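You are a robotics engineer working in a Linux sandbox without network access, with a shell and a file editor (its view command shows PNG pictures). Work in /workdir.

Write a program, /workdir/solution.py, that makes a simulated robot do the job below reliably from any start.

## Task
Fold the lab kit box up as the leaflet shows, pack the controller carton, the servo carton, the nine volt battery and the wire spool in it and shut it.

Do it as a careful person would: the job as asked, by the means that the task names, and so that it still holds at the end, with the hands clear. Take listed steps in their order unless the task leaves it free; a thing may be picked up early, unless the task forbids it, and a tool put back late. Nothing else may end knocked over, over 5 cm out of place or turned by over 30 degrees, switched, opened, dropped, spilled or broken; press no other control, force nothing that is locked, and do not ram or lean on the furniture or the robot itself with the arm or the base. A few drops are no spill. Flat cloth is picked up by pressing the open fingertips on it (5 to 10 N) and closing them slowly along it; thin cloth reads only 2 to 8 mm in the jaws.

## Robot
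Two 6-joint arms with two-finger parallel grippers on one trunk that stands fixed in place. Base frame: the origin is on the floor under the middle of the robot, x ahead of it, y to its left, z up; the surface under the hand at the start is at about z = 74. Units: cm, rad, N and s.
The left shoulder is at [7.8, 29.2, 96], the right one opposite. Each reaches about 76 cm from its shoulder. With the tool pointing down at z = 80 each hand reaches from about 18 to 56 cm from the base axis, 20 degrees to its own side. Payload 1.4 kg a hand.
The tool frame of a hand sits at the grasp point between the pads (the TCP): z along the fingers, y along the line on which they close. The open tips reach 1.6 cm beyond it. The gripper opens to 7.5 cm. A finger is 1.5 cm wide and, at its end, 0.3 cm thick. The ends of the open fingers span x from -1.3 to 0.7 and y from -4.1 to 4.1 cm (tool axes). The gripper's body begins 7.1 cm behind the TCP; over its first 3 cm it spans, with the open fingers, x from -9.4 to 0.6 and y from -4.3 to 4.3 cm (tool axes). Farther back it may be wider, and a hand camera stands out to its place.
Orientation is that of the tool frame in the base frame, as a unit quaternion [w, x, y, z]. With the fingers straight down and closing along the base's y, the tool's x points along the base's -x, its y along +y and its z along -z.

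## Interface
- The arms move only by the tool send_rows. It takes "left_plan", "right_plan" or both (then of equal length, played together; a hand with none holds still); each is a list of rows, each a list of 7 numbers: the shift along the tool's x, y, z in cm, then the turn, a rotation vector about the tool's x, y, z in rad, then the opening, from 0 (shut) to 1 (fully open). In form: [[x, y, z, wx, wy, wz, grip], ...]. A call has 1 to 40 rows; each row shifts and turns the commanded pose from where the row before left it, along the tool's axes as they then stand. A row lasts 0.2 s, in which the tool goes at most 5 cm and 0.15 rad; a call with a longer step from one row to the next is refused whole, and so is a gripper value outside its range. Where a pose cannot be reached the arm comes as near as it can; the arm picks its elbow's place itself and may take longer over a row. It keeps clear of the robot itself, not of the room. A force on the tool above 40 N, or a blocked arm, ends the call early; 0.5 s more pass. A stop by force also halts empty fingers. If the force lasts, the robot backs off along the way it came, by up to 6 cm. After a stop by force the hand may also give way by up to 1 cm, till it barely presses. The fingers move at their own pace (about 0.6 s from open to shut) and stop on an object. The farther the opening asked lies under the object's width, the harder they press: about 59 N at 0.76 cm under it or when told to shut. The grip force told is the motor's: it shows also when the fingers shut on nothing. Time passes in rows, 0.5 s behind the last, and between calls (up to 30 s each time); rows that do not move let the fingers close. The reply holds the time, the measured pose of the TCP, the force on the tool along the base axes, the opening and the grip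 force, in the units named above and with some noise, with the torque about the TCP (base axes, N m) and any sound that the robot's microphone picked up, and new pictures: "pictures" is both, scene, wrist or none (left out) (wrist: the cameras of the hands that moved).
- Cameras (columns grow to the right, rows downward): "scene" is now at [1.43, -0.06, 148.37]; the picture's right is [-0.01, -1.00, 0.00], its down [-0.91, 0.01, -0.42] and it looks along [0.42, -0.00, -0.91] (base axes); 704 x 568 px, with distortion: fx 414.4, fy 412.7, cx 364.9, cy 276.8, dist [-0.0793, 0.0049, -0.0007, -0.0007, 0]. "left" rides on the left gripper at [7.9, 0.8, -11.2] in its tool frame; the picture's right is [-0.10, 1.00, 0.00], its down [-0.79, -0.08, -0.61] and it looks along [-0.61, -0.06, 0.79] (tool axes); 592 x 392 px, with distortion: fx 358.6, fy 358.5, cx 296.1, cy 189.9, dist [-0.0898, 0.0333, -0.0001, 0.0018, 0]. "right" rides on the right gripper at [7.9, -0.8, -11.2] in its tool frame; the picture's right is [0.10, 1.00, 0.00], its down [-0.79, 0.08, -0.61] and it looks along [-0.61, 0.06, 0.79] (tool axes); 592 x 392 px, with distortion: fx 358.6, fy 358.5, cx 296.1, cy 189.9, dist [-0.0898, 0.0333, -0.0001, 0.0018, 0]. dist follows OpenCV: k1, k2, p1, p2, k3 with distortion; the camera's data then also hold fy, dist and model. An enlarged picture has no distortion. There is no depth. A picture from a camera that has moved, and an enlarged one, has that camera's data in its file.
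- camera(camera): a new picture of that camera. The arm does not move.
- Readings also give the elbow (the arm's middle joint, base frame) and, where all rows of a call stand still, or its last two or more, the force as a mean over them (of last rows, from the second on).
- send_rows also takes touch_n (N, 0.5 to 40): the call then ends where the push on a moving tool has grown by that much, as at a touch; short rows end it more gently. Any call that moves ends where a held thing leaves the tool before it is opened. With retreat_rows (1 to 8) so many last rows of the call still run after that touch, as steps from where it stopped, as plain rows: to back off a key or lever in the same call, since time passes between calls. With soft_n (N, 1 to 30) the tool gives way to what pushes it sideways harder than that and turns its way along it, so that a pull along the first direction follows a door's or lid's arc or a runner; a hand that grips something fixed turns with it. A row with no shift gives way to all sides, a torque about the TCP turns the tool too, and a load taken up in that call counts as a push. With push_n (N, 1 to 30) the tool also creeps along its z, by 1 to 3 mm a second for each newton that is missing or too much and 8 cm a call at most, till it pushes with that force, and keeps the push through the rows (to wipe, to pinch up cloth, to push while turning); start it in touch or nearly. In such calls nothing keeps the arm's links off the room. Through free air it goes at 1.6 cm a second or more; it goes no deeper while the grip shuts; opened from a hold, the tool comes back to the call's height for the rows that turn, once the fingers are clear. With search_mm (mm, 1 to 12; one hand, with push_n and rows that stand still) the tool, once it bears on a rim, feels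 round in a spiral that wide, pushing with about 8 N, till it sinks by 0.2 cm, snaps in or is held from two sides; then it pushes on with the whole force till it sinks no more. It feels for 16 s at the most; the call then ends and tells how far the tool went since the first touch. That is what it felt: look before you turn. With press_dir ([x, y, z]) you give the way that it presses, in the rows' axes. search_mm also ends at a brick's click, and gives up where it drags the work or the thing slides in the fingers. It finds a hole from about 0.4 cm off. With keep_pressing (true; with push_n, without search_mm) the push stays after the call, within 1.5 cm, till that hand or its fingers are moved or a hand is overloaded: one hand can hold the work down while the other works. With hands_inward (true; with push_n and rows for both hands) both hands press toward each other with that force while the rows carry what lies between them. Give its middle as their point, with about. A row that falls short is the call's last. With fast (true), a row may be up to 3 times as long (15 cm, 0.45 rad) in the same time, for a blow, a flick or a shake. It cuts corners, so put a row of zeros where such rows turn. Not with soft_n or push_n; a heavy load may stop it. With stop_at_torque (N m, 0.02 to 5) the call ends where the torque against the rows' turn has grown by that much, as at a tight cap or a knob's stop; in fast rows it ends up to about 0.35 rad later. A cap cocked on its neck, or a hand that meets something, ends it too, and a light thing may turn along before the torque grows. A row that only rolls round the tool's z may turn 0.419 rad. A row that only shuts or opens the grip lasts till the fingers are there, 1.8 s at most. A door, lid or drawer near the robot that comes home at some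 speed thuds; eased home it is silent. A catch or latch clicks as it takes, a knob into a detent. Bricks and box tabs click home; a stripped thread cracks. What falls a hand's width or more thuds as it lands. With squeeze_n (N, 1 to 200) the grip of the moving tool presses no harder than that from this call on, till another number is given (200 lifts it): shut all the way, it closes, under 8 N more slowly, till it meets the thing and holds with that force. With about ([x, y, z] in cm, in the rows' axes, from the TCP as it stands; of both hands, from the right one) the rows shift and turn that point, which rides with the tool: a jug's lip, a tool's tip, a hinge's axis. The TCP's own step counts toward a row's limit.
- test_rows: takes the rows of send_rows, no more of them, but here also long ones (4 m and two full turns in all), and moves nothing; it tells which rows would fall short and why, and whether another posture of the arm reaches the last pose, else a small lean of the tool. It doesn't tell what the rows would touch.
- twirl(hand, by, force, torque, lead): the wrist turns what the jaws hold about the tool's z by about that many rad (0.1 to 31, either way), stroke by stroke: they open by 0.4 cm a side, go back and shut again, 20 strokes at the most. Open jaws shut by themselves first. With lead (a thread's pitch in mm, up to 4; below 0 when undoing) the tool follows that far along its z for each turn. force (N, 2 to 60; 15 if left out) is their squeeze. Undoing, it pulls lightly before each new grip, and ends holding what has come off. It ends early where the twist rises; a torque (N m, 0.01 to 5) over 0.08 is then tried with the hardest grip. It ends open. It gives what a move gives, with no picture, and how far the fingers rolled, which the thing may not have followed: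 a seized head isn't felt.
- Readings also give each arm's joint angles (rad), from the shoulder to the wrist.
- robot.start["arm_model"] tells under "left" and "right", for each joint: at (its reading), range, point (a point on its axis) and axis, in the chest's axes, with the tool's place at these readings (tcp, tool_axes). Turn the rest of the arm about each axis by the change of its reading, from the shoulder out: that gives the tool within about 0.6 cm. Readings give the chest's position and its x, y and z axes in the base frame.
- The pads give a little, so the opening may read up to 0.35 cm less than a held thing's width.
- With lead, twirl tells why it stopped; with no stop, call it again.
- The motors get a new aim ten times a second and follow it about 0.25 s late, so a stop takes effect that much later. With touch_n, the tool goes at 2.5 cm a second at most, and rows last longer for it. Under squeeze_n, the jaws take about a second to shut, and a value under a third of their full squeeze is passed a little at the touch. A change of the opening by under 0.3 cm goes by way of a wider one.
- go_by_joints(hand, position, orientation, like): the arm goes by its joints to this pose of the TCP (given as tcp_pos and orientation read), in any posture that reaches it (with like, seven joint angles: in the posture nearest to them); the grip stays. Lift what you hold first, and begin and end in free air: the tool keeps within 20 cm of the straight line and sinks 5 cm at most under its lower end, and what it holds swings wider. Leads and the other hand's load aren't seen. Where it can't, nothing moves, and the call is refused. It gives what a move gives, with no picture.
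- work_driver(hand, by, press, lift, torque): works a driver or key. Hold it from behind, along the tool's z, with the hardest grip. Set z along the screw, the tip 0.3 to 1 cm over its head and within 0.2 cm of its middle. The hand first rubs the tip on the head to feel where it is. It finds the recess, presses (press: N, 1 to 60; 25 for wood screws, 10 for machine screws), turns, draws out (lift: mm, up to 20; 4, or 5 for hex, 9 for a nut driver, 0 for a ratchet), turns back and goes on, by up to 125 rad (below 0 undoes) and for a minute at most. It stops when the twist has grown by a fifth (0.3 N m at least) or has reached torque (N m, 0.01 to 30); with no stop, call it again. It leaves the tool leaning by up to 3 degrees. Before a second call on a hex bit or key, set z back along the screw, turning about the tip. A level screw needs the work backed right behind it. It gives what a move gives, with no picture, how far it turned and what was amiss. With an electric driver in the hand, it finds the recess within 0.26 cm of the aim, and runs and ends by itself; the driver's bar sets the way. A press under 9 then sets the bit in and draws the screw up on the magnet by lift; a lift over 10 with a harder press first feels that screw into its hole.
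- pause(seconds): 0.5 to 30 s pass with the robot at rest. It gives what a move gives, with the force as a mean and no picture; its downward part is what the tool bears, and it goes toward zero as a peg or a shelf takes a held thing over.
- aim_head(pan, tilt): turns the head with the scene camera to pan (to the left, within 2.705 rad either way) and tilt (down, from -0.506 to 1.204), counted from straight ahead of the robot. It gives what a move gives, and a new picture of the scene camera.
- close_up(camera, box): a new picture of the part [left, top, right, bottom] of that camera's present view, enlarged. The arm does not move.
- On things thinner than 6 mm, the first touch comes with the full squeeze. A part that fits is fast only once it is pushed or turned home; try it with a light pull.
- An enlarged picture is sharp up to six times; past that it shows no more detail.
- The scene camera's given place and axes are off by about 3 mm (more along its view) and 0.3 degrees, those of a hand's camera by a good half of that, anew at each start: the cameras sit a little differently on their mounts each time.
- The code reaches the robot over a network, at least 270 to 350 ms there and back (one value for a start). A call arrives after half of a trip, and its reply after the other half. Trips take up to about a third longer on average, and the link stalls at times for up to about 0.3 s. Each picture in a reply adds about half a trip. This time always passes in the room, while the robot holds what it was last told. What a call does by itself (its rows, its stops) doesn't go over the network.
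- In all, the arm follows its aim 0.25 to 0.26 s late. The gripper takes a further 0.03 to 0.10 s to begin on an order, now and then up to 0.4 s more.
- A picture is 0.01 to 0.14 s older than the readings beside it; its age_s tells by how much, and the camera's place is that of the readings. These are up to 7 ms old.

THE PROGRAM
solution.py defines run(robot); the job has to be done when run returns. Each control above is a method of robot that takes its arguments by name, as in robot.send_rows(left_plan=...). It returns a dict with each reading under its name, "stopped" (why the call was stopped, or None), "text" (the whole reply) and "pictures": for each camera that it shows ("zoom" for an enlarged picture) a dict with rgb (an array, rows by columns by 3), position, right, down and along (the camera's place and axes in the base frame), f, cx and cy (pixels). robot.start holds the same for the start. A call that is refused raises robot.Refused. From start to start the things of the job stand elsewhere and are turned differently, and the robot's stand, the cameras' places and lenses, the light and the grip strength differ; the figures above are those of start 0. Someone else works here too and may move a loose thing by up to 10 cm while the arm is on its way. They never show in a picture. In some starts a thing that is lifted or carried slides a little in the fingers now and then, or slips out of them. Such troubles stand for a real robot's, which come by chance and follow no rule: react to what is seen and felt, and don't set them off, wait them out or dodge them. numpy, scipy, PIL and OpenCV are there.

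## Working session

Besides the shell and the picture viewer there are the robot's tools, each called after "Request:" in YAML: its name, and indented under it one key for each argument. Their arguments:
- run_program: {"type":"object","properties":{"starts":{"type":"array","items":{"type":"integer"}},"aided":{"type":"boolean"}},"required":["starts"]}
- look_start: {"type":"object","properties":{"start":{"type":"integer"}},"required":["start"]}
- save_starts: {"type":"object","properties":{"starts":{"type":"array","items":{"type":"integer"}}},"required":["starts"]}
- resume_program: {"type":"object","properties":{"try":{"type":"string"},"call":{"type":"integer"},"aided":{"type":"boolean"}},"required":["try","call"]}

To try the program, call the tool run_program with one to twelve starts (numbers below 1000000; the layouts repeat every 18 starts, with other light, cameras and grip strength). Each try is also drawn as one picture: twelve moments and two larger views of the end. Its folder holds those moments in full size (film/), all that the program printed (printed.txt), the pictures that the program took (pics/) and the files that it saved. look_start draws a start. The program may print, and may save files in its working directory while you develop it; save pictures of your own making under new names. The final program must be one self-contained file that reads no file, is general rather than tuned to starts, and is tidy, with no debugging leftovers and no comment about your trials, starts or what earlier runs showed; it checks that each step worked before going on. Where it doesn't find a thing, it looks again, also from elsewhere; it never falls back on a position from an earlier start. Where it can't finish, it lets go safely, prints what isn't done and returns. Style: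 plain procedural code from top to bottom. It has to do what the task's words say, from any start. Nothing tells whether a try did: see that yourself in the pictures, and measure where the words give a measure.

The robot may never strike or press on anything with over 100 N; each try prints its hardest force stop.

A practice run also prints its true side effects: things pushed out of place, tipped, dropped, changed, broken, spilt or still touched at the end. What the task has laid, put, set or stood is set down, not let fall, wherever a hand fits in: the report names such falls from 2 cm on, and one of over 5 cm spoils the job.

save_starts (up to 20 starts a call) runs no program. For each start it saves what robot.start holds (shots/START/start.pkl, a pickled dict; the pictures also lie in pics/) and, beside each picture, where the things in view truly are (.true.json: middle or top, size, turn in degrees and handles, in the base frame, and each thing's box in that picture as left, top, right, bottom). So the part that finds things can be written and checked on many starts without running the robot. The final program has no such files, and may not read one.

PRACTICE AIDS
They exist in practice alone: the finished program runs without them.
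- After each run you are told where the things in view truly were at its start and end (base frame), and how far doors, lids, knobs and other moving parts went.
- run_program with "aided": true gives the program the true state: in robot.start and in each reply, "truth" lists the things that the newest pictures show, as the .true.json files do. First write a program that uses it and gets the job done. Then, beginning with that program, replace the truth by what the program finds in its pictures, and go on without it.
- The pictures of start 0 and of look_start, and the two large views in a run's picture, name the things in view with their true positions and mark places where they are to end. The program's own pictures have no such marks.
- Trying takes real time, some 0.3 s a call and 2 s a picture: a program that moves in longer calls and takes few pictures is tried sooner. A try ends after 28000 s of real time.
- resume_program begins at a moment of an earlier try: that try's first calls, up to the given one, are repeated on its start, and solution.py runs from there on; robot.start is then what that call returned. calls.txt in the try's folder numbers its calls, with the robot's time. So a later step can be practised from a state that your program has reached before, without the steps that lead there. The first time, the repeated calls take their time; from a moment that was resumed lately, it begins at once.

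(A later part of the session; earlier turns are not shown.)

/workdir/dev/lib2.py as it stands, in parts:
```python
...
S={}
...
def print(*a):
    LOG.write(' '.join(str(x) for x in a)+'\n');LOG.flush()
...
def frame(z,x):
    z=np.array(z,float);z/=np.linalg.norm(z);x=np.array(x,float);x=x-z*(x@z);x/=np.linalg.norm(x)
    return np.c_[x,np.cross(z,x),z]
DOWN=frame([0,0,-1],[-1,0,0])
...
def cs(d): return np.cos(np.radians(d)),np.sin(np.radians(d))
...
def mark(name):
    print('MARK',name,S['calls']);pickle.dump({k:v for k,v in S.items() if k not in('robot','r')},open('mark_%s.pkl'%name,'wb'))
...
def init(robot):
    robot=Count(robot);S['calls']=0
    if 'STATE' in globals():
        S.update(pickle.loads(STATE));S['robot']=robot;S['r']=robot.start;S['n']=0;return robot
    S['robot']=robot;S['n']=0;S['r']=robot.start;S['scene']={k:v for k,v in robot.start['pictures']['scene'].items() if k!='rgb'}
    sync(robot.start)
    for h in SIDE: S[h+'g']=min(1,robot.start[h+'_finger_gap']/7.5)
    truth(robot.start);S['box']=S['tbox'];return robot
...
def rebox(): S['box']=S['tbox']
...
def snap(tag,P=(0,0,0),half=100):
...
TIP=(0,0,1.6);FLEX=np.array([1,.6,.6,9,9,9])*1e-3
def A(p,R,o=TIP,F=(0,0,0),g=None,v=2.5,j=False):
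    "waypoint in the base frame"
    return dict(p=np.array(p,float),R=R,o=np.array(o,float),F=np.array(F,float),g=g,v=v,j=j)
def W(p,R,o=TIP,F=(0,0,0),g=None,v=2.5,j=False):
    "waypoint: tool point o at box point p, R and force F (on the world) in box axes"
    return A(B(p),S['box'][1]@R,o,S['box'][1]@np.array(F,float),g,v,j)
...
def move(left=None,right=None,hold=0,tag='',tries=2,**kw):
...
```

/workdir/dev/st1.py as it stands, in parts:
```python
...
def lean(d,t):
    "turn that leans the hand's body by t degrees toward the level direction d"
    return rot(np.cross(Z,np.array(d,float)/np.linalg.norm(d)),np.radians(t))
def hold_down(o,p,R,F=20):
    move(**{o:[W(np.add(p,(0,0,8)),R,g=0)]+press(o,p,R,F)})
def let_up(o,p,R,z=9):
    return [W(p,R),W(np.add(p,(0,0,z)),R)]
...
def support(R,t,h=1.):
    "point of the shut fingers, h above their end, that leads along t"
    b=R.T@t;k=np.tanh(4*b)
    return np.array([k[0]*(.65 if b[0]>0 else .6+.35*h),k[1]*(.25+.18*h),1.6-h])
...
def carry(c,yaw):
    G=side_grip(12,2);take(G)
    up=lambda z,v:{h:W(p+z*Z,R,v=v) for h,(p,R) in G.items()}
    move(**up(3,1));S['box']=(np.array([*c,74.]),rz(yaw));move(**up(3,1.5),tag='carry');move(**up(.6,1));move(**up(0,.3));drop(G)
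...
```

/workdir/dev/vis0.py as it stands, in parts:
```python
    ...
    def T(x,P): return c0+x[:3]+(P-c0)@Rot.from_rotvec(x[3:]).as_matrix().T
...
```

```bash
cd /workdir; cat dev/st1.py; echo ------; tail -n 40 dev/e11.py; cat dev/mk.sh dev/res.sh
```

```text
Z=np.array([0,0,1.])
def lean(d,t):
    "turn that leans the hand's body by t degrees toward the level direction d"
    return rot(np.cross(Z,np.array(d,float)/np.linalg.norm(d)),np.radians(t))
def hold_down(o,p,R,F=20):
    move(**{o:[W(np.add(p,(0,0,8)),R,g=0)]+press(o,p,R,F)})
def let_up(o,p,R,z=9):
    return [W(p,R),W(np.add(p,(0,0,z)),R)]
def fold_flat(h,c,d,L,R0,o,hp,HR,over,k=1.,Fo=3.5,wait=30,tag=''):
    c=np.array(c,float);d=np.array(d,float);off=(.6*np.sign(np.round(-R0[2,0],2)),.25*np.sign(-R0[:,1]@d),1.6)
    def P(r,z,t,Fr=0,Fz=0,v=.5): return W(c+r*d+z*Z,lean(d,t)@R0,off,k*(-Fr*d+Fz*Z),g=0,v=v)
    def arc(a,r,t,Fr,Ft,v=.4):
        x,n=cs(a);return P(r*x-.14*n,r*n+.14-.14*x,t,Fr*x+Ft*n,-Fr*n+Ft*x,v)
    move(**{h:[P(L+1.2,7,5,v=3),P(L+1.2,1.2,5,v=2),P(L+1.2,0,5,0,-2,.35),P(L,0,5,6,-3,.4)]},tag=tag+' in')
    move(**{h:[arc(0,L,5,13,-2),arc(3,L,5,13,1.5,.3),arc(15,L,5,13,4.5,.3),arc(26,L,5,13,5,.3),arc(40,L,5,12,5,.3)],o:[W(hp,HR,F=5*k*d-22*Z)]},hold=3,tag=tag+' lift')
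    move(**{h:[arc(28,L+.3,5,0,0,1),P(L+1.3,1.2,10,v=1),P(L+1.1,.1,10,0,-1)],o:W(hp,HR,F=3*k*d-20*Z)},tag=tag+' out')
    move(**{h:[P(L-.2,.1,10,3,0,.5),arc(8,L-.3,15,7,2.5),arc(22,L-.4,25,7,4),P(L*.52,L*.47,25,6,0),arc(80,L-1.1,25,0,3.5,.6)]},tag=tag+' up')
    move(**{h:[arc(a,L-1.1,t,0,3.5,.7) for a,t in ((100,25),(120,20),(135,15)) if a<over]+[arc(over,L-1.1,10,0,Fo,.7)],o:W(hp,HR,F=-12*Z)},hold=wait,tag=tag+' over')
    move(**{h:[arc(a,L-1.1,t,0,0,1.2) for a,t in ((125,15),(100,20),(70,20)) if a<over]+[P(2,8,20,v=2)]},tag=tag+' rel')
def support(R,t,h=1.):
    "point of the shut fingers, h above their end, that leads along t"
    b=R.T@t;k=np.tanh(4*b)
    return np.array([k[0]*(.65 if b[0]>0 else .6+.35*h),k[1]*(.25+.18*h),1.6-h])
def ear(h,s,e,over,tag,wait=15):
    c=np.array([9.65*s,7.31*e,0])
    def arc(a,F,dz=0,r=4.5,v=1):
        x,n=cs(a);t=np.array([-s*x,-e*n,0])
        R=lean((s,0,0),np.interp(a,(20,100),(28,3)))@rx(30 if e<0 else 6)@D
        return W(c+r*np.array([-s*n,e*x,0])-.14*t+(np.interp(a,(20,90),(1.3,2.2))+dz)*Z,R,support(R,t,0),F*t,g=0,v=v)
    move(**{h:[arc(-25,0,6,v=3),arc(-25,0,v=2)]+[arc(a,1.5) for a in (0,25,50)]},tag=tag+' 50')
    move(**{h:[arc(a,1.3) for a in (75,100,over)]},hold=wait,tag=tag)
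    move(**{h:[arc(a,0,v=1.5) for a in (90,55)]+[arc(55,0,6,v=2)]},tag=tag+' rel')
def side_grip(t,v=0,z=3.):
    return {h:(np.array([9.65*HD(h),v,z]),rx(t)@D) for h in SIDE}
def take(G):
    move(**{h:[W(p+5*Z+(.3*HD(h),0,0),R,g=.4),W(p+(.3*HD(h),0,0),R,v=1.2),W(p,R,g=0)] for h,(p,R) in G.items()},hold=4,tag='take')
def drop(G):
    move(**{h:[W(p,R,g=.35)]*4+[W(p+6*Z,R)] for h,(p,R) in G.items()},tag='drop');rebox()
def carry(c,yaw):
    G=side_grip(12,2);take(G)
    up=lambda z,v:{h:W(p+z*Z,R,v=v) for h,(p,R) in G.items()}
    move(**up(3,1));S['box']=(np.array([*c,74.]),rz(yaw));move(**up(3,1.5),tag='carry');move(**up(.6,1));move(**up(0,.3));drop(G)
def pitch(G,a,F=2):
    c=np.array([0,-7.7*np.sign(a),0]);return {h:W(c+rx(a)@(p-c),rx(a)@R,F=(0,0,-F),v=.7) for h,(p,R) in G.items()}
RF=frame([0,0,-1],[1,0,0])
def front(h='right',o='left'):
    HR=lean((-1,0,0),22)@D;hp=np.array((-4,2.5,.28));hold_down(o,hp,HR,22)
    def P(v,z,t,F=(0,0),g=0,sp=.8): return W((2,v,z),lean((0,-1,0),t)@lean((1,0,0),18)@RF,(0,-3.75*g-.1,1.6),(0,*F),g=g,v=sp)
    def a1(a,F): x,n=cs(a);return P(-7.65-9.5*x,.14+9.5*n,45,(F*n,F*x))
    def a2(a,F,t,g,r=4.2): x,n=cs(a);return P(-7.3+r*n-.5*x*(a<90),5.5+r*x,t,(F*x,-F*n),g,.6)
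    move(**{h:[P(-22,9,30,sp=3)]});move(**{h:[P(-21,1.5,45,sp=2),P(-20,.8,45),P(-17.3,.8,45,(1,1))]},tag='under')
    move(**{h:[a1(a,2.5) for a in (15,30,45)]},tag='45');snap('f45')
    move(**{h:[a1(a,2.5) for a in (60,75,88)]},tag='90');snap('f90')
    move(**{h:[a2(20,6,40,0),a2(45,6,30,0)]},tag='r45')
    move(**{h:[a2(70,5,15,0),a2(90,4.5,5,0)]},tag='r90');snap('r90');mark('r90')
    move(**{h:[a2(90,4.5,5,.2),a2(90,4.5,5,.4),a2(90,4.5,5,.6),a2(90,4.5,5,.75),a2(110,4,0,.7),a2(130,4,0,.58)]},tag='r130');snap('r130')
    move(**{h:[a2(145,3,0,.46),a2(160,2,0,.33)]},tag='r160')
    move(**{h:[a2(170,0,0,.22),P(-6.85,1.4,0,g=.15),P(-6.85,1.4,0,g=.07)]},hold=4,tag='home')
    move(**{h:[P(-6.2,1.4,0,g=.3)]*3+[P(-6.2,8,0,g=.3,sp=2)]},tag='free')
    move(**{o:let_up(o,hp,HR)});rebox()
------
    up=lambda z,v:{h:W(p+z*Z,R,v=v) for h,(p,R) in G.items()}
    move(**up(3,1));S['box']=(np.array([*c,74.]),rz(yaw));move(**up(3,1.5),tag='carry');move(**up(.6,1));move(**up(0,.3));drop(G)
def pitch(G,a,F=2):
    c=np.array([0,-7.7*np.sign(a),0]);return {h:W(c+rx(a)@(p-c),rx(a)@R,F=(0,0,-F),v=.7) for h,(p,R) in G.items()}
RF=frame([0,0,-1],[1,0,0])
def front(h='right',o='left'):
    HR=lean((-1,0,0),22)@D;hp=np.array((-4,2.5,.28));hold_down(o,hp,HR,22)
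    def P(v,z,t,F=(0,0),g=0,sp=.8): return W((2,v,z),lean((0,-1,0),t)@lean((1,0,0),18)@RF,(0,-3.75*g-.1,1.6),(0,*F),g=g,v=sp)
    def a1(a,F): x,n=cs(a);return P(-7.65-9.5*x,.14+9.5*n,45,(F*n,F*x))
    def a2(a,F,t,g,r=4.2): x,n=cs(a);return P(-7.3+r*n-.5*x*(a<90),5.5+r*x,t,(F*x,-F*n),g,.6)
    move(**{h:[P(-22,9,30,sp=3)]});move(**{h:[P(-21,1.5,45,sp=2),P(-20,.8,45),P(-17.3,.8,45,(1,1))]},tag='under')
    move(**{h:[a1(a,2.5) for a in (15,30,45)]},tag='45');snap('f45')
    move(**{h:[a1(a,2.5) for a in (60,75,88)]},tag='90');snap('f90')
    move(**{h:[a2(20,6,40,0),a2(45,6,30,0)]},tag='r45')
    move(**{h:[a2(70,5,15,0),a2(90,4.5,5,0)]},tag='r90');snap('r90');mark('r90')
    move(**{h:[a2(90,4.5,5,.2),a2(90,4.5,5,.4),a2(90,4.5,5,.6),a2(90,4.5,5,.75),a2(110,4,0,.7),a2(130,4,0,.58)]},tag='r130');snap('r130')
    move(**{h:[a2(145,3,0,.46),a2(160,2,0,.33)]},tag='r160')
    move(**{h:[a2(170,0,0,.22),P(-6.85,1.4,0,g=.15),P(-6.85,1.4,0,g=.07)]},hold=4,tag='home')
    move(**{h:[P(-6.2,1.4,0,g=.3)]*3+[P(-6.2,8,0,g=.3,sp=2)]},tag='free')
    move(**{o:let_up(o,hp,HR)});rebox()
def run(robot):
    robot=init(robot)
    for s,h,o in ((1,'right','left'),(-1,'left','right')):
        HR=lean((-s,0,0),22)@D;hp=np.array((-2.5*s,0,.28))
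        move(**{o:W(hp+9*Z,HR,g=0),h:W((16*s,0,9),D,g=0)});hold_down(o,hp,HR)
        fold_flat(h,(9.65*s,0,0),(s,0,0),5.3,D,o,hp,HR,148,Fo=4 if s>0 else 7,wait=40,tag=h)
        move(**{o:let_up(o,hp,HR)});rebox()
    snap('sides');mark('sides')
    if min(ang('ls','rs'))<65: return
    carry((36,0),-90);mark('carried')
    for s,h,o in ((-1,'left','right'),(1,'right','left')):
        HR=lean((-s,0,0),20)@D;hp=np.array((-3.5*s,0,.28))
        move(**{o:W(hp+9*Z,HR,g=0),h:W((12*s,0,9),D,g=0)});hold_down(o,hp,HR,15)
        ear(h,s,-1,120,h[0]+'fe');ear(h,s,1,120,h[0]+'be')
        move(**{o:let_up(o,hp,HR)});rebox()
    snap('ears',(0,0,0),75);mark('ears')
    if min(ang('lfe','rfe'))<45: return
    G=side_grip(0,-2);take(G)
    for a in (12,24,36): move(**pitch(G,a),tag='pitch',hold=8*(a>30))
    move(**pitch(G,18,0));move(**pitch(G,0,0));drop(G);snap('pitched');mark('pitched')
#!/bin/bash
# mk.sh exp.py [run mark]
cd /workdir/dev; cat kin.py lib2.py $1 > ../solution.py
if [ -n "$2" ]; then python3 -c "
import glob,pickle
b=open(glob.glob('/workdir/runs/$2*/mark_$3.pkl')[0],'rb').read();print('STATE=',repr(b))
import sys;print('call',pickle.loads(b)['calls'],file=sys.stderr)" >> ../solution.py; fi; python3 -m py_compile ../solution.py; date
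#!/bin/bash
# usage: res.sh cols width
cd /workdir/runs; cd $(ls | tail -1); cat log.txt; python3 /workdir/dev/mont.py ${1:-4} ${2:-440} p??_*.png; date
```

```bash
cd /workdir; cat runs/022_start17/log.txt; cat dev/vis0.py; cat dev/cal0.py; cat dev/mont.py; ls runs/022_start17 runs/022_start17/pics
```

```text
right in r (14.5,-0.2,0.0) e(-0.4,-0.2,0.0) F(8,-3,5) g0.0 | (39.9,3.8,74.1) -88  
right lift l (-2.8,-0.4,-0.1) e(-0.3,-0.4,-0.4) F(-6,-2,24) g0.0 r (6.6,-0.1,3.9) e(-7.0,-0.1,0.5) F(1,-2,-2) g0.0 | (39.9,3.8,74.1) -88  rs 7.0
right out l (-2.8,-0.4,-0.1) e(-0.3,-0.4,-0.4) F(-4,-2,22) g0.0 r (16.0,0.0,0.0) e(-0.0,0.0,-0.1) F(1,-0,3) g0.0 | (39.9,3.8,74.1) -88  rs 7.0
right up r (10.7,-0.1,4.8) e(0.4,-0.1,0.6) F(4,-1,1) g0.0 | (39.9,3.8,74.1) -88  rs 75.1
right over l (-2.9,-0.3,0.0) e(-0.4,-0.3,-0.3) F(-2,-2,12) g0.0 r (6.3,-0.0,3.1) e(0.3,-0.0,0.6) F(5,-4,5) g0.0 | (39.9,3.8,74.1) -88  rs 137.4 rfe -5.8 rbe -5.7
right rel r (11.6,-0.1,7.9) e(-0.1,-0.1,-0.1) F(0,-1,-3) g0.0 | (39.9,3.8,74.1) -88  rs 81.2 rfe -1.0 rbe -0.9
left in l (-14.6,0.1,-0.1) e(0.3,0.1,-0.1) F(-8,-1,6) g0.0 | (39.9,3.8,74.1) -88  rs 81.2 rfe -0.9 rbe -0.9
left lift l (-6.9,0.6,4.2) e(6.7,0.6,0.8) F(0,-1,-1) g0.0 r (2.7,-0.6,0.0) e(0.2,-0.6,-0.2) F(5,-0,25) g0.0 | (39.9,3.8,74.1) -88  rs 81.2 ls 6.5 rfe -0.9 rbe -0.9
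left out l (-16.0,0.1,-0.1) e(0.1,0.1,-0.2) F(-1,0,4) g0.0 r (2.7,-0.6,0.1) e(0.2,-0.6,-0.2) F(3,1,24) g0.0 | (39.9,3.8,74.1) -88  ls 6.5 rs 81.2 rfe -0.9 rbe -0.9
left up l (-10.7,0.4,4.8) e(-0.5,0.4,0.5) F(-6,1,1) g0.0 | (39.9,3.8,74.1) -88  ls 76.0 rs 81.2 rfe -0.9 rbe -0.9
left over l (-6.2,0.3,2.8) e(-0.1,0.3,0.3) F(-5,-2,8) g0.0 r (2.8,-0.5,0.2) e(0.3,-0.5,-0.1) F(-0,-0,12) g0.0 | (39.9,3.8,74.1) -88  ls 140.3 rs 81.1 lbe -11.6 lfe -11.7 rfe -0.9 rbe -0.9
left rel l (-11.8,0.1,7.9) e(-0.1,0.1,-0.1) F(1,0,-2) g0.0 | (39.9,3.8,74.1) -88  rs 81.1 ls 82.9 rfe -0.9 lbe -0.7 lfe -0.7 rbe -0.9
  [1 sides] t=88 (39.9,3.8,74.1) -88  ls 82.9 rs 81.1 lbe -0.7 lfe -0.7 rbe -0.9 rfe -0.9
MARK sides 26
take l (-9.7,2.0,3.1) e(-0.0,-0.0,0.1) F(-3,-3,1) g0.2 r (9.5,2.0,3.3) e(-0.2,-0.0,0.3) F(4,-4,2) g0.2 | (39.9,3.9,74.2) -88  ls 90.1 rs 89.5 lbe -0.7 rbe -0.9 rfe -0.9
carry l (-9.6,2.0,5.9) e(0.0,0.0,-0.1) F(2,2,-0) g0.2 r (9.8,2.0,5.9) e(0.1,-0.0,-0.1) F(-3,6,-1) g0.2 | (36.0,0.0,76.9) -90  ls 89.4 rs 90.4 lbe -0.7 rbe -0.9 rfe -0.9 bw -1.3
drop l (-9.7,2.2,9.0) e(-0.0,0.2,-0.0) F(-0,-0,-2) g2.6 r (9.8,2.2,8.9) e(0.2,0.2,-0.1) F(0,-1,-2) g2.6 | (36.1,0.0,74.1) -90  rs 81.2 ls 82.9 lbe -0.7 rbe -0.9 rfe -0.9
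MARK carried 32
   >> lfe 50 left hand out of reach, approached as far as the arm can: row 7 (row 7: the arm would meet the robot's body; short by 2.3 cm and 0.017 rad)
lfe 50 l (-11.9,-10.0,7.7) e(-5.6,0.3,6.0) F(-1,3,-0) g0.0 | (36.1,0.0,74.1) -90  rs 81.2 rfe -0.9 rbe -0.9 ls 82.9
lfe l (-12.3,-5.4,7.5) e(-6.6,-0.2,5.3) F(-1,-2,1) g0.0 | (36.1,0.0,74.1) -90  rs 81.2 ls 82.9 rfe -0.9 rbe -0.9
lfe rel l (-13.5,-10.7,13.2) e(-7.5,-0.7,5.4) F(1,-1,-2) g0.0 | (36.1,0.0,74.1) -90  rs 81.2 rfe -0.9 rbe -0.9 ls 82.9
lbe 50 l (-12.2,8.6,6.8) e(-5.9,-1.7,5.1) F(0,0,-2) g0.0 | (36.1,0.0,74.1) -90  rs 81.2 ls 82.9 rfe -0.9 rbe -0.9
lbe l (-12.7,3.4,7.2) e(-7.0,-1.8,5.0) F(1,4,0) g0.0 | (36.1,0.0,74.1) -90  rs 81.2 ls 82.9 rfe -0.9 rbe -0.9
lbe rel l (-13.5,9.3,12.5) e(-7.5,-0.7,4.8) F(-1,-4,-2) g0.0 | (36.1,0.0,74.1) -90  rs 81.2 rfe -0.9 rbe -0.9 ls 82.9
   >> rfe 50 right hand out of reach, approached as far as the arm can: row 7 (row 7: the arm would meet the robot's body; short by 2.1 cm and 0.017 rad)
rfe 50 r (11.7,-10.0,7.7) e(5.4,0.4,6.0) F(0,2,0) g0.0 | (36.1,0.0,74.1) -90  ls 83.1 rfe -0.9 rs 81.1 rbe -0.9
rfe r (12.6,-5.4,7.3) e(6.9,-0.2,5.1) F(2,-3,1) g0.0 | (36.1,0.0,74.1) -90  ls 83.0 rfe -0.9 rs 81.1 rbe -0.9
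rfe rel r (13.4,-10.4,13.0) e(7.3,-0.4,5.3) F(-1,-1,-3) g0.0 | (36.1,0.0,74.1) -90  ls 83.0 rfe -0.9 rs 81.1
rbe 50 r (12.2,9.1,7.1) e(5.9,-1.2,5.4) F(0,3,-1) g0.0 | (36.1,0.0,74.1) -90  ls 83.0 rbe -0.9 rs 81.1
rbe r (12.8,3.5,7.0) e(7.1,-1.7,4.8) F(0,4,-1) g0.0 | (36.1,0.0,74.1) -90  ls 83.0 rs 81.1 rbe -0.9 rfe -0.9
rbe rel r (13.6,9.3,12.6) e(7.5,-0.7,4.9) F(-1,-4,-2) g0.0 | (36.1,0.0,74.1) -90  ls 83.0 rbe -0.9 rs 81.1
  [2 ears] t=160 (36.1,0.0,74.1) -90  rbe -0.9 ls 83.0 rs 81.1 rfe -0.9
MARK ears 51
import numpy as np,cv2,pickle,glob,sys
from kin import *
from scipy.ndimage import map_coordinates as mc
np.set_printoptions(precision=2,suppress=True,linewidth=200)
def proj(p,P):
    d=np.asarray(P,float)-p['position'];z=d@p['along'];x=d@p['right']/z;y=d@p['down']/z
    if 'dist' in p:
        k1,k2,p1,p2,k3=p['dist'];r2=np.minimum(x*x+y*y,2);k=1+k1*r2+k2*r2*r2
        x,y=x*k+2*p1*x*y+p2*(r2+2*x*x),y*k+p1*(r2+2*y*y)+2*p2*x*y
    return np.where((z>1)[...,None],np.stack([p['f']*x+p['cx'],p.get('fy',p['f'])*y+p['cy']],-1),-1e4)
CH=[[(0,-18.8),(3.55,-18.8)],[(3.75,-19.13),(6.95,-19.13)],[(7.15,-18.8),(9.1,-18.8),(9.36,-14)],[(10.2,-13.38),(13.85,-13.38),(14.8,-11.5),(14.8,-7.6)],[(14.97,-7.3),(14.97,7.3)],[(14.8,7.6),(14.8,11.5),(13.85,13.38),(12,13.38)],[(11.85,15.3),(12.9,16.9),(13.74,18.55),(13.74,25),(9.6,26.64)],[(8.62,27.6),(7.59,31.92),(0,31.92)]]
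def outline(step=.5):
    P=[];N=[]
    for c in CH:
        for a,b in zip(c,c[1:]):
            a,b=np.array(a,float),np.array(b,float);L=np.linalg.norm(b-a);n=max(1,int(L/step));t=(b-a)/L
            for f in (np.arange(n)+.5)/n:
                for s in (1,-1):
                    p=a+f*(b-a);P.append([s*p[0],p[1],.28]);N.append([s*t[1],-t[0],0])
    return np.array(P),np.array(N)
OP,ON=outline()
def cardness(rgb):
    f=cv2.GaussianBlur(rgb.astype(np.float32),(0,0),.7)+2;c=np.log(f[...,0]/f[...,2]);g=f.mean(2)
    dark=cv2.morphologyEx((g<80).astype(np.uint8),cv2.MORPH_OPEN,np.ones((5,5)));dark=cv2.dilate(dark,np.ones((5,5)))>0
    v=c[~dark];lo,hi=np.percentile(v,[10,70])
    for _ in range(8): t=(lo+hi)/2;lo,hi=np.median(v[v<t]),np.median(v[v>=t])
    C=np.clip((c-lo)/(hi-lo),0,1);gc=np.median(g[(C>.8)&~dark]);C*=np.clip((g/gc-.4)/.35,0,1)
    return C,dark
def sample(I,uv,c=0): return mc(I,[uv[...,1],uv[...,0]],order=1,cval=c)
def fit(pic,o,R,free=range(6),prior=(1,1,1,.07,.07,.07),show=None):
    "rigid correction (about the camera) of the model"
    C,dark=cardness(pic['rgb']);bad=dark.astype(np.float32);c0=np.array(pic['position']);pic={k:np.array(v) for k,v in pic.items() if k in('position','right','down','along','f','fy','cx','cy','dist')}
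    P=o+OP@R.T;N=ON@R.T
    def T(x,P): return c0+x[:3]+(P-c0)@Rot.from_rotvec(x[3:]).as_matrix().T
    a,b=proj(pic,P-.7*N),proj(pic,P+.7*N);Cb=np.where(dark,0,C-.5)
    best=max(((sample(Cb,a+(i,j)).sum()-sample(Cb,b+(i,j)).sum(),i,j) for i in range(-48,49,4) for j in range(-48,49,4)))
    x=np.r_[0,0,0,(best[1]*pic['down']-best[2]*pic['right'])/pic['f']]
    for rad in (16,12,8,6,4,3,3):
        uv=proj(pic,T(x,P));t=proj(pic,T(x,P+.05*np.cross(R[:,2],N)))-uv;n=np.c_[t[:,1],-t[:,0]];n/=np.linalg.norm(n,axis=1)[:,None]+1e-9
        n*=np.sign(((proj(pic,T(x,P+.05*N))-uv)*n).sum(1))[:,None]
        s=np.arange(-rad-2,rad+2.1,.5);Q=uv[:,None]+s[:,None]*n[:,None];V=sample(C,Q);M=sample(bad,Q,1)>.1
        G=np.where(M[:,:-8]|M[:,8:],0,V[:,:-8]-V[:,8:]);k=G.argmax(1);ok=G.max(1)>.55
        d=s[k]+np.array([np.trapezoid((v[i:i+9]-v[i+8])/max(.1,v[i]-v[i+8]),dx=.5) for v,i in zip(V,k)])
        J=np.stack([((proj(pic,T(x+1e-4*e,P))-uv)*n).sum(1)/1e-4 for e in np.eye(6)],1)[ok];d=d[ok];dx=np.zeros(6)
        for it in range(6):
            w=1/(1+((d-J@dx)/(rad/4))**2);H=(J.T*w)@J/4+np.diag(1/np.array(prior)**2);dx=np.linalg.solve(H,(J.T*w)@d/4-x/np.array(prior)**2)
        x=x+dx
    if show:
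        im=cv2.resize(pic_rgb[0],None,fx=2,fy=2)
        for u,k in zip(proj(pic,T(x,P)),ok): cv2.circle(im,(int(2*u[0]+.5),int(2*u[1]+.5)),1,(0,255,0) if k else (255,0,0),-1)
        cv2.imwrite(show,im[...,::-1])
    return x,H,ok.sum(),np.median(abs(d-J@dx))
pic_rgb=[None]
if __name__=='__main__':
  for run in sys.argv[1:]:
    out=[]
    for f in sorted(glob.glob('../runs/%s/p??_[lr]*.pkl'%run)):
        pic=pickle.load(open(f,'rb'));h=f.split('_')[-1][:-4];b=[t for t in pic['reply']['truth'] if t['name']=='lab kit box'][0];pic_rgb[0]=pic['rgb']
        x,H,n,res=fit(pic,np.array([*b['centre'][:2],74.]),rot((0,0,1),np.radians(b['yaw'])),show='/tmp/f%s.png'%f.split('/')[-1][1:3])
        r=pic['last'];c0=np.array(pic['position']);Q=Rot.from_rotvec(x[3:]).as_matrix();p=np.array(r[h+'_tcp_pos'])
        tp=c0+Q.T@(p-c0-x[:3]);q=np.delete(r[h+'_joint angles'],2);R=Rot.from_quat(r[h+'_orientation'],scalar_first=True).as_matrix()
        sd=np.sqrt(np.diag(np.linalg.inv(H)))
        print(h[0],q,'dp',tp-p,'dw(tool)',np.degrees(-R.T@x[3:]),n,'%.2f'%res,'sd %.2f'%np.linalg.norm(sd[:3]))
        out.append((h,q,p,R,c0,x,H))
    pickle.dump(out,open('/tmp/cal_%s.pkl'%run,'wb'))
from vis0 import *
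for run in ('015_start17','015_start1'):
  out=pickle.load(open('/tmp/cal_%s.pkl'%run,'rb'))
  for h in SIDE:
    O=[o for o in out if o[0]==h];rows=[];ql=None
    for _,q,p,R,c0,x,H in O:
        P,_,A=fk(h,q);piv=P[[0,1,2,3,4,4]]
        Jq=np.r_[np.cross(A,c0-piv).T,A.T]       # camera twist per joint offset
        sg=np.zeros(6) if ql is None else np.sign(q-ql);ql=q
        grav=sum(m*np.cross(A,c-piv)[:,2]*(np.arange(6)<=k) for m,c,k in((1.5,(P[1]+P[2])/2,1),(1,(P[2]+P[3])/2,2),(.4,P[3],3),(.4,P[4],4),(.7,P[4]+R@[0,0,6],5)))*-.098
        rows.append((Jq,np.kron(np.eye(2),R),Jq*sg,Jq*grav,np.r_[np.eye(3),np.zeros((3,3))],-x,H,p-c0))
    for name,use,sd in(('off',[0],[.03]),('off+cam',[0,1],[.03,[.15]*3+[.003]*3]),('+back',[0,1,2],[.03,[.15]*3+[.003]*3,.005]),('+grav+T',[0,1,2,3,4],[.03,[.15]*3+[.003]*3,.005,.003,.1])):
        X=[np.hstack([r[k] for k in use]) for r in rows];pr=np.concatenate([np.ones(rows[0][k].shape[1])*s for k,s in zip(use,sd)])
        Hs=[np.linalg.inv(np.linalg.inv(r[6])/16+np.diag([.03]*3+[.001]*3)**2) for r in rows]
        b=np.linalg.solve(sum(x.T@H@x for x,H in zip(X,Hs))+np.diag(pr**-2.),sum(x.T@H@r[5] for x,H,r in zip(X,Hs,rows)))
        E=np.array([r[5]-x@b for x,r in zip(X,rows)]);dp=np.array([e[:3]+np.cross(e[3:],r[7]) for e,r in zip(E,rows)])
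        print(run,h[0],name,'rms',dp.std(0),np.degrees(E[:,3:]).std(0),'off',np.degrees(b[:6]))
        if name=='+grav+T':print('     cam',b[6:9],np.degrees(b[9:12]),'back',np.degrees(b[12:18]),'grav',b[18:24]*1e3,b[24:])
import sys
from PIL import Image,ImageDraw
import os
def mont(files,out,cols=3,w=None):
    ims=[Image.open(f).convert('RGB') for f in files]
    if w: ims=[i.resize((w,int(i.height*w/i.width)),Image.LANCZOS) for i in ims]
    W=max(i.width for i in ims);H=max(i.height for i in ims)
    M=Image.new('RGB',(W*min(cols,len(ims)),H*((len(ims)+cols-1)//cols)))
    for k,i in enumerate(ims):
        ImageDraw.Draw(i).text((3,2),os.path.basename(files[k])[:-4],fill=(255,255,0))
        M.paste(i,(k%cols*W,k//cols*H))
    M.save(out)
if __name__=='__main__': mont(sys.argv[3:],'/tmp/a.png',int(sys.argv[1]),int(sys.argv[2]))
runs/022_start17:
calls.txt
film
film.png
log.txt
mark_carried.pkl
mark_ears.pkl
mark_sides.pkl
p01_sides.pkl
p01_sides.png
p02_ears.pkl
p02_ears.png
pics
printed.txt
solution.py

runs/022_start17/pics:
037_zoom.json
037_zoom.png
071_zoom.json
071_zoom.png
```

View /workdir/start0/pics/000_scene.png

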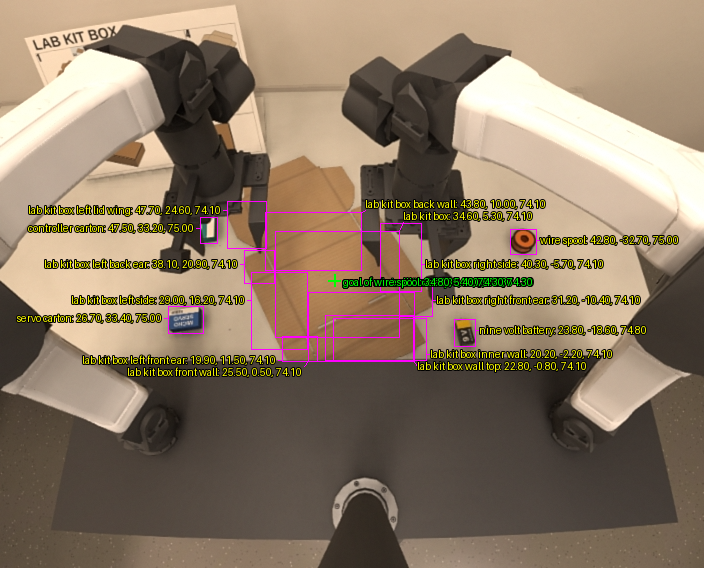

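```bash
cd /workdir/dev; cat st1.py - > e12.py <<'EOF'
def probe(robot,h,p,R,step,n=36):
    cp,cR=S[h];tcp=np.array(p,float)-R@TIP
    rows=[[*(cR.T@(tcp-cp)),*Rot.from_matrix(cR.T@R).as_rotvec(),0]]+[[*(R.T@step),0,0,0,0]]*n
    r=robot.test_rows(**{h+'_plan':[[float(x) for x in w] for w in rows]})
    return r['text']
def ear2(h,s,e,over,tag,wait=15):
    c=np.array([9.65*s,7.31*e,0]);R0=frame([0,0,-1],[s,0,0])
    def arc(a,F,dz=0,r=4.5,v=1):
        x,n=cs(a);t=np.array([-s*x,-e*n,0])
        R=lean((0,-1,0),8)@lean((s,0,0),np.interp(a,(20,100),(36,12)))@R0
        return W(c+r*np.array([-s*n,e*x,0])-.14*t+(np.interp(a,(20,90),(1.3,2.2))+dz)*Z,R,support(R,t,0),F*t,g=0,v=v)
    move(**{h:[arc(-25,0,6,v=3),arc(-25,0,v=2)]+[arc(a,1.5) for a in (0,25,50)]},tag=tag+' 50')
    move(**{h:[arc(a,1.3) for a in (75,100,over)]},hold=wait,tag=tag)
    move(**{h:[arc(a,0,v=1.5) for a in (90,55)]+[arc(55,0,6,v=2)]},tag=tag+' rel')
def run(robot):
    robot=init(robot)
    move(left=A((34,22,92),DOWN),right=A((34,-32,92),DOWN))
    for az in (180,90,135):
        for t in (0,20,40):
            R=lean((-1,0,0),t)@frame([0,0,-1],[*cs(az),0])
            print(az,t,probe(robot,'left',(40,12,75),R,np.array([-.75,0,0]))[:260].replace('\n',' '))
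    for z in (78,82,86,90,94):
        print('z',z,probe(robot,'left',(32,12,z),frame([0,0,-1],[0,1,0]),np.array([-.5,0,0]))[:200].replace('\n',' '))
    carry((41,0),-90);mark('carried')
    for s,h,o in ((-1,'left','right'),(1,'right','left')):
        HR=lean((-s,0,0),22)@D;hp=np.array((-3.5*s,0,.28))
        move(**{o:W(hp+9*Z,HR,g=0),h:W((12*s,0,9),D,g=0)});hold_down(o,hp,HR,15)
        ear2(h,s,-1,120,h[0]+'fe');ear2(h,s,1,120,h[0]+'be')
        move(**{o:let_up(o,hp,HR)});rebox()
    snap('ears',(0,0,0),75);mark('ears')
EOF
./mk.sh e12.py 022 sides
```

```text
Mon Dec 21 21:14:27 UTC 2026call 26
```

Request:
resume_program:
  try: "022_start17"
  call: 26
  aided: true

```text
start 17: the program ran to its end; ended at 178 s after 40 calls; force stops 0; side effects: none; picture: runs/023_start17/film.png
truly, at the start (base frame, cm): lab kit box middle [42.3, 5.2, 74.1], turned -85.0 degrees; controller carton middle [34.1, 37.4, 75.0], turned 147.0 degrees; lab kit box inside top [42.5, 5.3, 74.3], turned -85.0 degrees; servo carton middle [45.9, 29.2, 75.0], turned 92.0 degrees; nine volt battery middle [34.3, -15.4, 74.8], turned 24.0 degrees; wire spool middle [43.7, -24.8, 75.0], turned -83.0 degrees; lab kit box right front ear middle [33.2, -7.9, 74.1], turned to -0.0 degrees (shut 90.0, open 0.0); lab kit box right side middle [43.4, -7.0, 74.1], turned to 0.0 degrees (shut 90.0, open 0.0); lab kit box front wall middle [32.0, 4.3, 74.1], turned to -0.0 degrees (shut 90.0, open 0.0); lab kit box wall top middle [29.0, 4.0, 74.1], turned to -0.0 degrees (shut 90.0, open 0.0); lab kit box inner wall middle [26.1, 3.8, 74.1], turned to -0.0 degrees (shut 90.0, open 0.0); lab kit box right back ear middle [53.6, -6.1, 74.1], turned to 0.0 degrees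 (shut 90.0, open 0.0); lab kit box left front ear middle [31.0, 16.6, 74.1], turned to -0.0 degrees (shut 90.0, open 0.0); lab kit box back wall middle [52.6, 6.2, 74.1], turned to -0.0 degrees (shut 90.0, open 0.0); lab kit box left side middle [41.2, 17.5, 74.1], turned to 0.0 degrees (shut 90.0, open 0.0); lab kit box right lid wing middle [63.7, -4.1, 74.1], turned to 0.0 degrees (shut 90.0, open 0.0)
truly, at the end (base frame, cm): lab kit box middle [37.8, -0.2, 74.1], turned -91.0 degrees; controller carton middle [34.1, 37.4, 75.0], turned 147.0 degrees; lab kit box inside top [38.0, -0.2, 74.3], turned -91.0 degrees; servo carton middle [45.9, 29.2, 75.0], turned 92.0 degrees; nine volt battery middle [34.3, -15.4, 74.8], turned 24.0 degrees; wire spool middle [43.7, -24.8, 75.0], turned -83.0 degrees; lab kit box right back ear middle [48.0, -10.0, 76.8], turned to 6.6 degrees (shut 90.0, open 0.0); lab kit box left side middle [38.0, 9.8, 76.8], turned to 82.8 degrees (shut 90.0, open 0.0); lab kit box right lid wing middle [58.2, -11.6, 74.2], turned to 0.2 degrees (shut 90.0, open 0.0); lab kit box back wall middle [48.2, -0.3, 74.2], turned to 0.0 degrees (shut 90.0, open 0.0); lab kit box left back ear middle [48.2, 9.7, 76.8], turned to 0.1 degrees (shut 90.0, open 0.0); lab kit box lid middle [58.0, -0.4, 74.2], turned to -0.0 degrees (shut 90.0, open 0.0); lab kit box right side middle [37.7, -10.2, 76.8], turned to 81.5 degrees (shut 90.0, open 0.0); lab kit box left front ear middle [27.7, 9.4, 76.9], turned to 11.1 degrees (shut 90.0, open 0.0); lab kit box front wall middle [27.5, -0.1, 74.1], turned to -0.0 degrees (shut 90.0, open 0.0); lab kit box wall top middle [24.5, 0.0, 74.2], turned to 1.1 degrees (shut 90.0, open 0.0)
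truly, parts that move: lab kit box right front ear turns from 90 (shut) to 0 (open) degrees: -0 at the start, -6.7 to 36.1 on the way, 18.2 at the end; lab kit box right side turns from 90 (shut) to 0 (open) degrees: 0 at the start, 0 to 137.9 on the way, 81.5 at the end; lab kit box front wall turns from 90 (shut) to 0 (open) degrees: -0 at the start, -5.3 to 0.2 on the way, -0 at the end; lab kit box wall top turns from 90 (shut) to 0 (open) degrees: -0 at the start, -0 to 4.2 on the way, 1.1 at the end; lab kit box inner wall turns from 90 (shut) to 0 (open) degrees: -0 at the start, -0 to -0 on the way, 0 at the end; lab kit box right back ear turns from 90 (shut) to 0 (open) degrees: 0 at the start, -6.6 to 18.2 on the way, 6.6 at the end; lab kit box left front ear turns from 90 (shut) to 0 (open) degrees: -0 at the start, -11.7 to 27 on the way, 11.1 at the end; lab kit box back wall turns from 90 (shut) to 0 (open) degrees: -0 at the start, -1.3 to 1.4 on the way, 0 at the end
```

```bash
/workdir/dev/res.sh 2 600
```

```text
180 0 left hand would fall short: row 33, 34, 35, 36, 37 (row 33: the arm would meet the robot's body; short by 1.0 cm and 0.0 rad; no clear posture reaches the last pose from here)
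180 20 left hand would fall short: row 14, 15, 16, 17, 18, 19, 20, 21, 22, 23, 24, 25, 26, 27, 28, 29, 30, 31, 32, 33, 34, 35, 36, 37 (row 14: the arm would meet the robot's body; short by 0.5 cm and 0.0 rad; no clear posture reaches the last pose from here)
180 40 left hand would fall short: row 11, 12, 13, 14, 15, 16, 17, 18, 19, 20, 21, 22, 23, 24, 25, 26, 27, 28, 29, 30, 31, 32, 33, 34, 35, 36, 37 (row 11: the arm would meet the robot's body; short by 0.6 cm and 0.0 rad; no clear posture reaches the last pose from he
90 0 left hand would fall short: row 28, 29, 30, 31, 32, 33, 34, 35, 36, 37 (row 28: the arm would meet the robot's body; short by 0.9 cm and 0.0 rad; no clear posture reaches the last pose from here)
90 20 left hand would fall short: row 23, 24, 25, 26, 27, 28, 29, 30, 31, 32, 33, 34, 35, 36, 37 (row 23: the arm would meet the robot's body; short by 0.4 cm and 0.0 rad; no clear posture reaches the last pose from here)
90 40 left hand would fall short: row 17, 18, 19, 20, 21, 22, 23, 24, 25, 26, 27, 28, 29, 30, 31, 32, 33, 34, 35, 36, 37 (row 17: the arm would meet the robot's body; short by 0.9 cm and 0.0 rad; no clear posture reaches the last pose from here)
135 0 left hand would fall short: row 30, 31, 32, 33, 34, 35, 36, 37 (row 30: the arm would meet the robot's body; short by 1.0 cm and 0.0 rad; no clear posture reaches the last pose from here)
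135 20 left hand would fall short: row 18, 19, 20, 21, 22, 23, 24, 25, 26, 27, 28, 29, 30, 31, 32, 33, 34, 35, 36, 37 (row 18: the arm would meet the robot's body; short by 0.8 cm and 0.0 rad; no clear posture reaches the last pose from here)
135 40 left hand would fall short: row 14, 15, 16, 17, 18, 19, 20, 21, 22, 23, 24, 25, 26, 27, 28, 29, 30, 31, 32, 33, 34, 35, 36, 37 (row 14: the arm would meet the robot's body; short by 0.7 cm and 0.0 rad; no clear posture reaches the last pose from here)
z 78 left hand would fall short: row 28, 29, 30, 31, 32, 33, 34, 35, 36, 37 (row 28: the arm would meet the robot's body; short by 0.3 cm and 0.0 rad; no clear posture reaches the last pose from here)
z 82 left hand would fall short: row 31, 32, 33, 34, 35, 36, 37 (row 31: the arm would meet the robot's body; short by 0.5 cm and 0.0 rad; no clear posture reaches the last pose from here)
z 86 every row is in reach
z 90 every row is in reach
z 94 every row is in reach
take l (-9.6,2.0,3.3) e(0.0,0.0,0.3) F(-2,-3,1) g0.2 r (9.6,1.8,2.9) e(-0.1,-0.2,-0.1) F(3,-4,-0) g0.2 | (39.8,3.8,74.2) -88  rs 89.8 ls 89.6 lbe -0.9 rbe -1.0 rfe -0.9 lfe -0.8
carry l (-9.7,2.1,6.0) e(-0.1,0.1,-0.0) F(-3,-5,-1) g0.2 r (9.6,1.8,5.8) e(-0.0,-0.2,-0.2) F(-2,2,0) g0.2 | (40.9,0.1,77.0) -90 1 rs 89.3 ls 90.7 lbe -0.8 rbe -1.0 rfe -0.9 lfe -0.8 bw -1.3
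drop l (-9.6,2.1,8.8) e(0.0,0.1,-0.2) F(-2,-5,-2) g2.6 r (9.7,1.9,8.9) e(0.1,-0.1,-0.1) F(1,-1,-2) g2.6 | (41.1,0.0,74.1) -90  ls 82.9 rs 81.5 lbe -0.8 rbe -0.9 rfe -0.9 lfe -0.8
MARK carried 47
lfe 50 l (-7.9,-11.2,1.5) e(-1.6,-0.9,-0.2) F(-10,-6,7) g0.0 | (41.1,0.0,74.2) -90 1 lfe 26.1 rs 81.4 fw -2.9 wt 2.4 bw 0.8 ls 99.5 rfe -0.9 rbe -0.9 lbe -0.8
lfe l (-10.1,-11.3,2.0) e(-4.5,-6.1,-0.2) F(-6,-13,8) g0.0 | (41.2,-0.1,74.3) -90 1 lfe 27.0 rs 81.4 fw -5.3 wt 4.2 bw 1.4 rfe -0.9 ls 103.3 rbe -0.9 lbe -0.8
lfe rel l (-6.3,-9.7,7.9) e(-0.3,0.3,0.1) F(0,-1,-3) g0.0 | (41.2,-0.1,74.1) -90  rs 81.4 lfe 12.1 rfe -0.9 rbe -0.9 wt 1.3 ls 83.2 lbe -0.8
lbe 50 l (-9.1,11.1,1.4) e(-2.8,0.8,-0.3) F(-7,3,-1) g0.0 | (41.2,-0.1,74.2) -90  lbe 13.0 rs 81.4 ls 98.8 rfe -0.9 rbe -0.9 wt 0.7
lbe l (-10.2,8.4,2.3) e(-4.6,3.2,0.1) F(-6,11,-2) g0.0 | (39.4,-1.2,74.2) -88  lbe 13.1 rs 81.4 ls 100.3 bw -0.7 rbe -0.9 rfe -0.9 wt 0.7 l 0.7
lbe rel l (-6.7,10.7,8.0) e(-0.7,0.6,0.3) F(-1,-2,-2) g0.0 | (39.5,-1.2,74.1) -88  rs 81.4 rbe -0.9 rfe -0.9 wt 0.7 ls 83.5
rfe 50 r (8.0,-11.1,1.4) e(1.7,-0.8,-0.3) F(10,-7,10) g0.0 | (39.7,-1.0,74.2) -88  rfe 34.2 ls 82.9 wt 1.3 rs 94.3 lfe 11.1 rbe -0.9
rfe r (10.5,-11.3,2.0) e(4.8,-6.1,-0.2) F(6,-13,8) g0.0 | (39.7,-1.0,74.1) -88  rfe 36.1 ls 82.9 wt 1.3 lfe 11.1 rs 93.4 rbe -0.9
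rfe rel r (6.1,-9.7,7.8) e(0.0,0.3,0.0) F(2,-2,-2) g0.0 | (39.7,-1.0,74.1) -88  ls 82.9 rfe 18.2 lfe 11.1 wt 1.3 rs 81.7 rbe -0.9
rbe 50 r (9.0,11.3,1.5) e(2.7,1.0,-0.2) F(6,5,0) g0.0 | (39.7,-1.0,74.1) -88  rbe 17.3 ls 82.9 lfe 11.1 rs 96.3 wt 1.3
rbe r (10.2,8.3,2.4) e(4.5,3.1,0.2) F(6,11,-3) g0.0 | (37.5,0.2,74.2) -91  rbe 18.2 ls 82.8 rs 96.4 lfe 11.1 wt 1.3
rbe rel r (6.4,10.4,7.8) e(0.4,0.4,0.1) F(0,-1,-2) g0.0 | (37.5,0.2,74.1) -91  ls 82.8 rbe 6.6 lfe 11.1 wt 1.3 rs 81.8
  [1 ears] t=178 (37.8,-0.2,74.1) -91  rbe 6.6 ls 82.8 rs 81.5 lfe 11.1 wt 1.1
MARK ears 66
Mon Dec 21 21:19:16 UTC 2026
```

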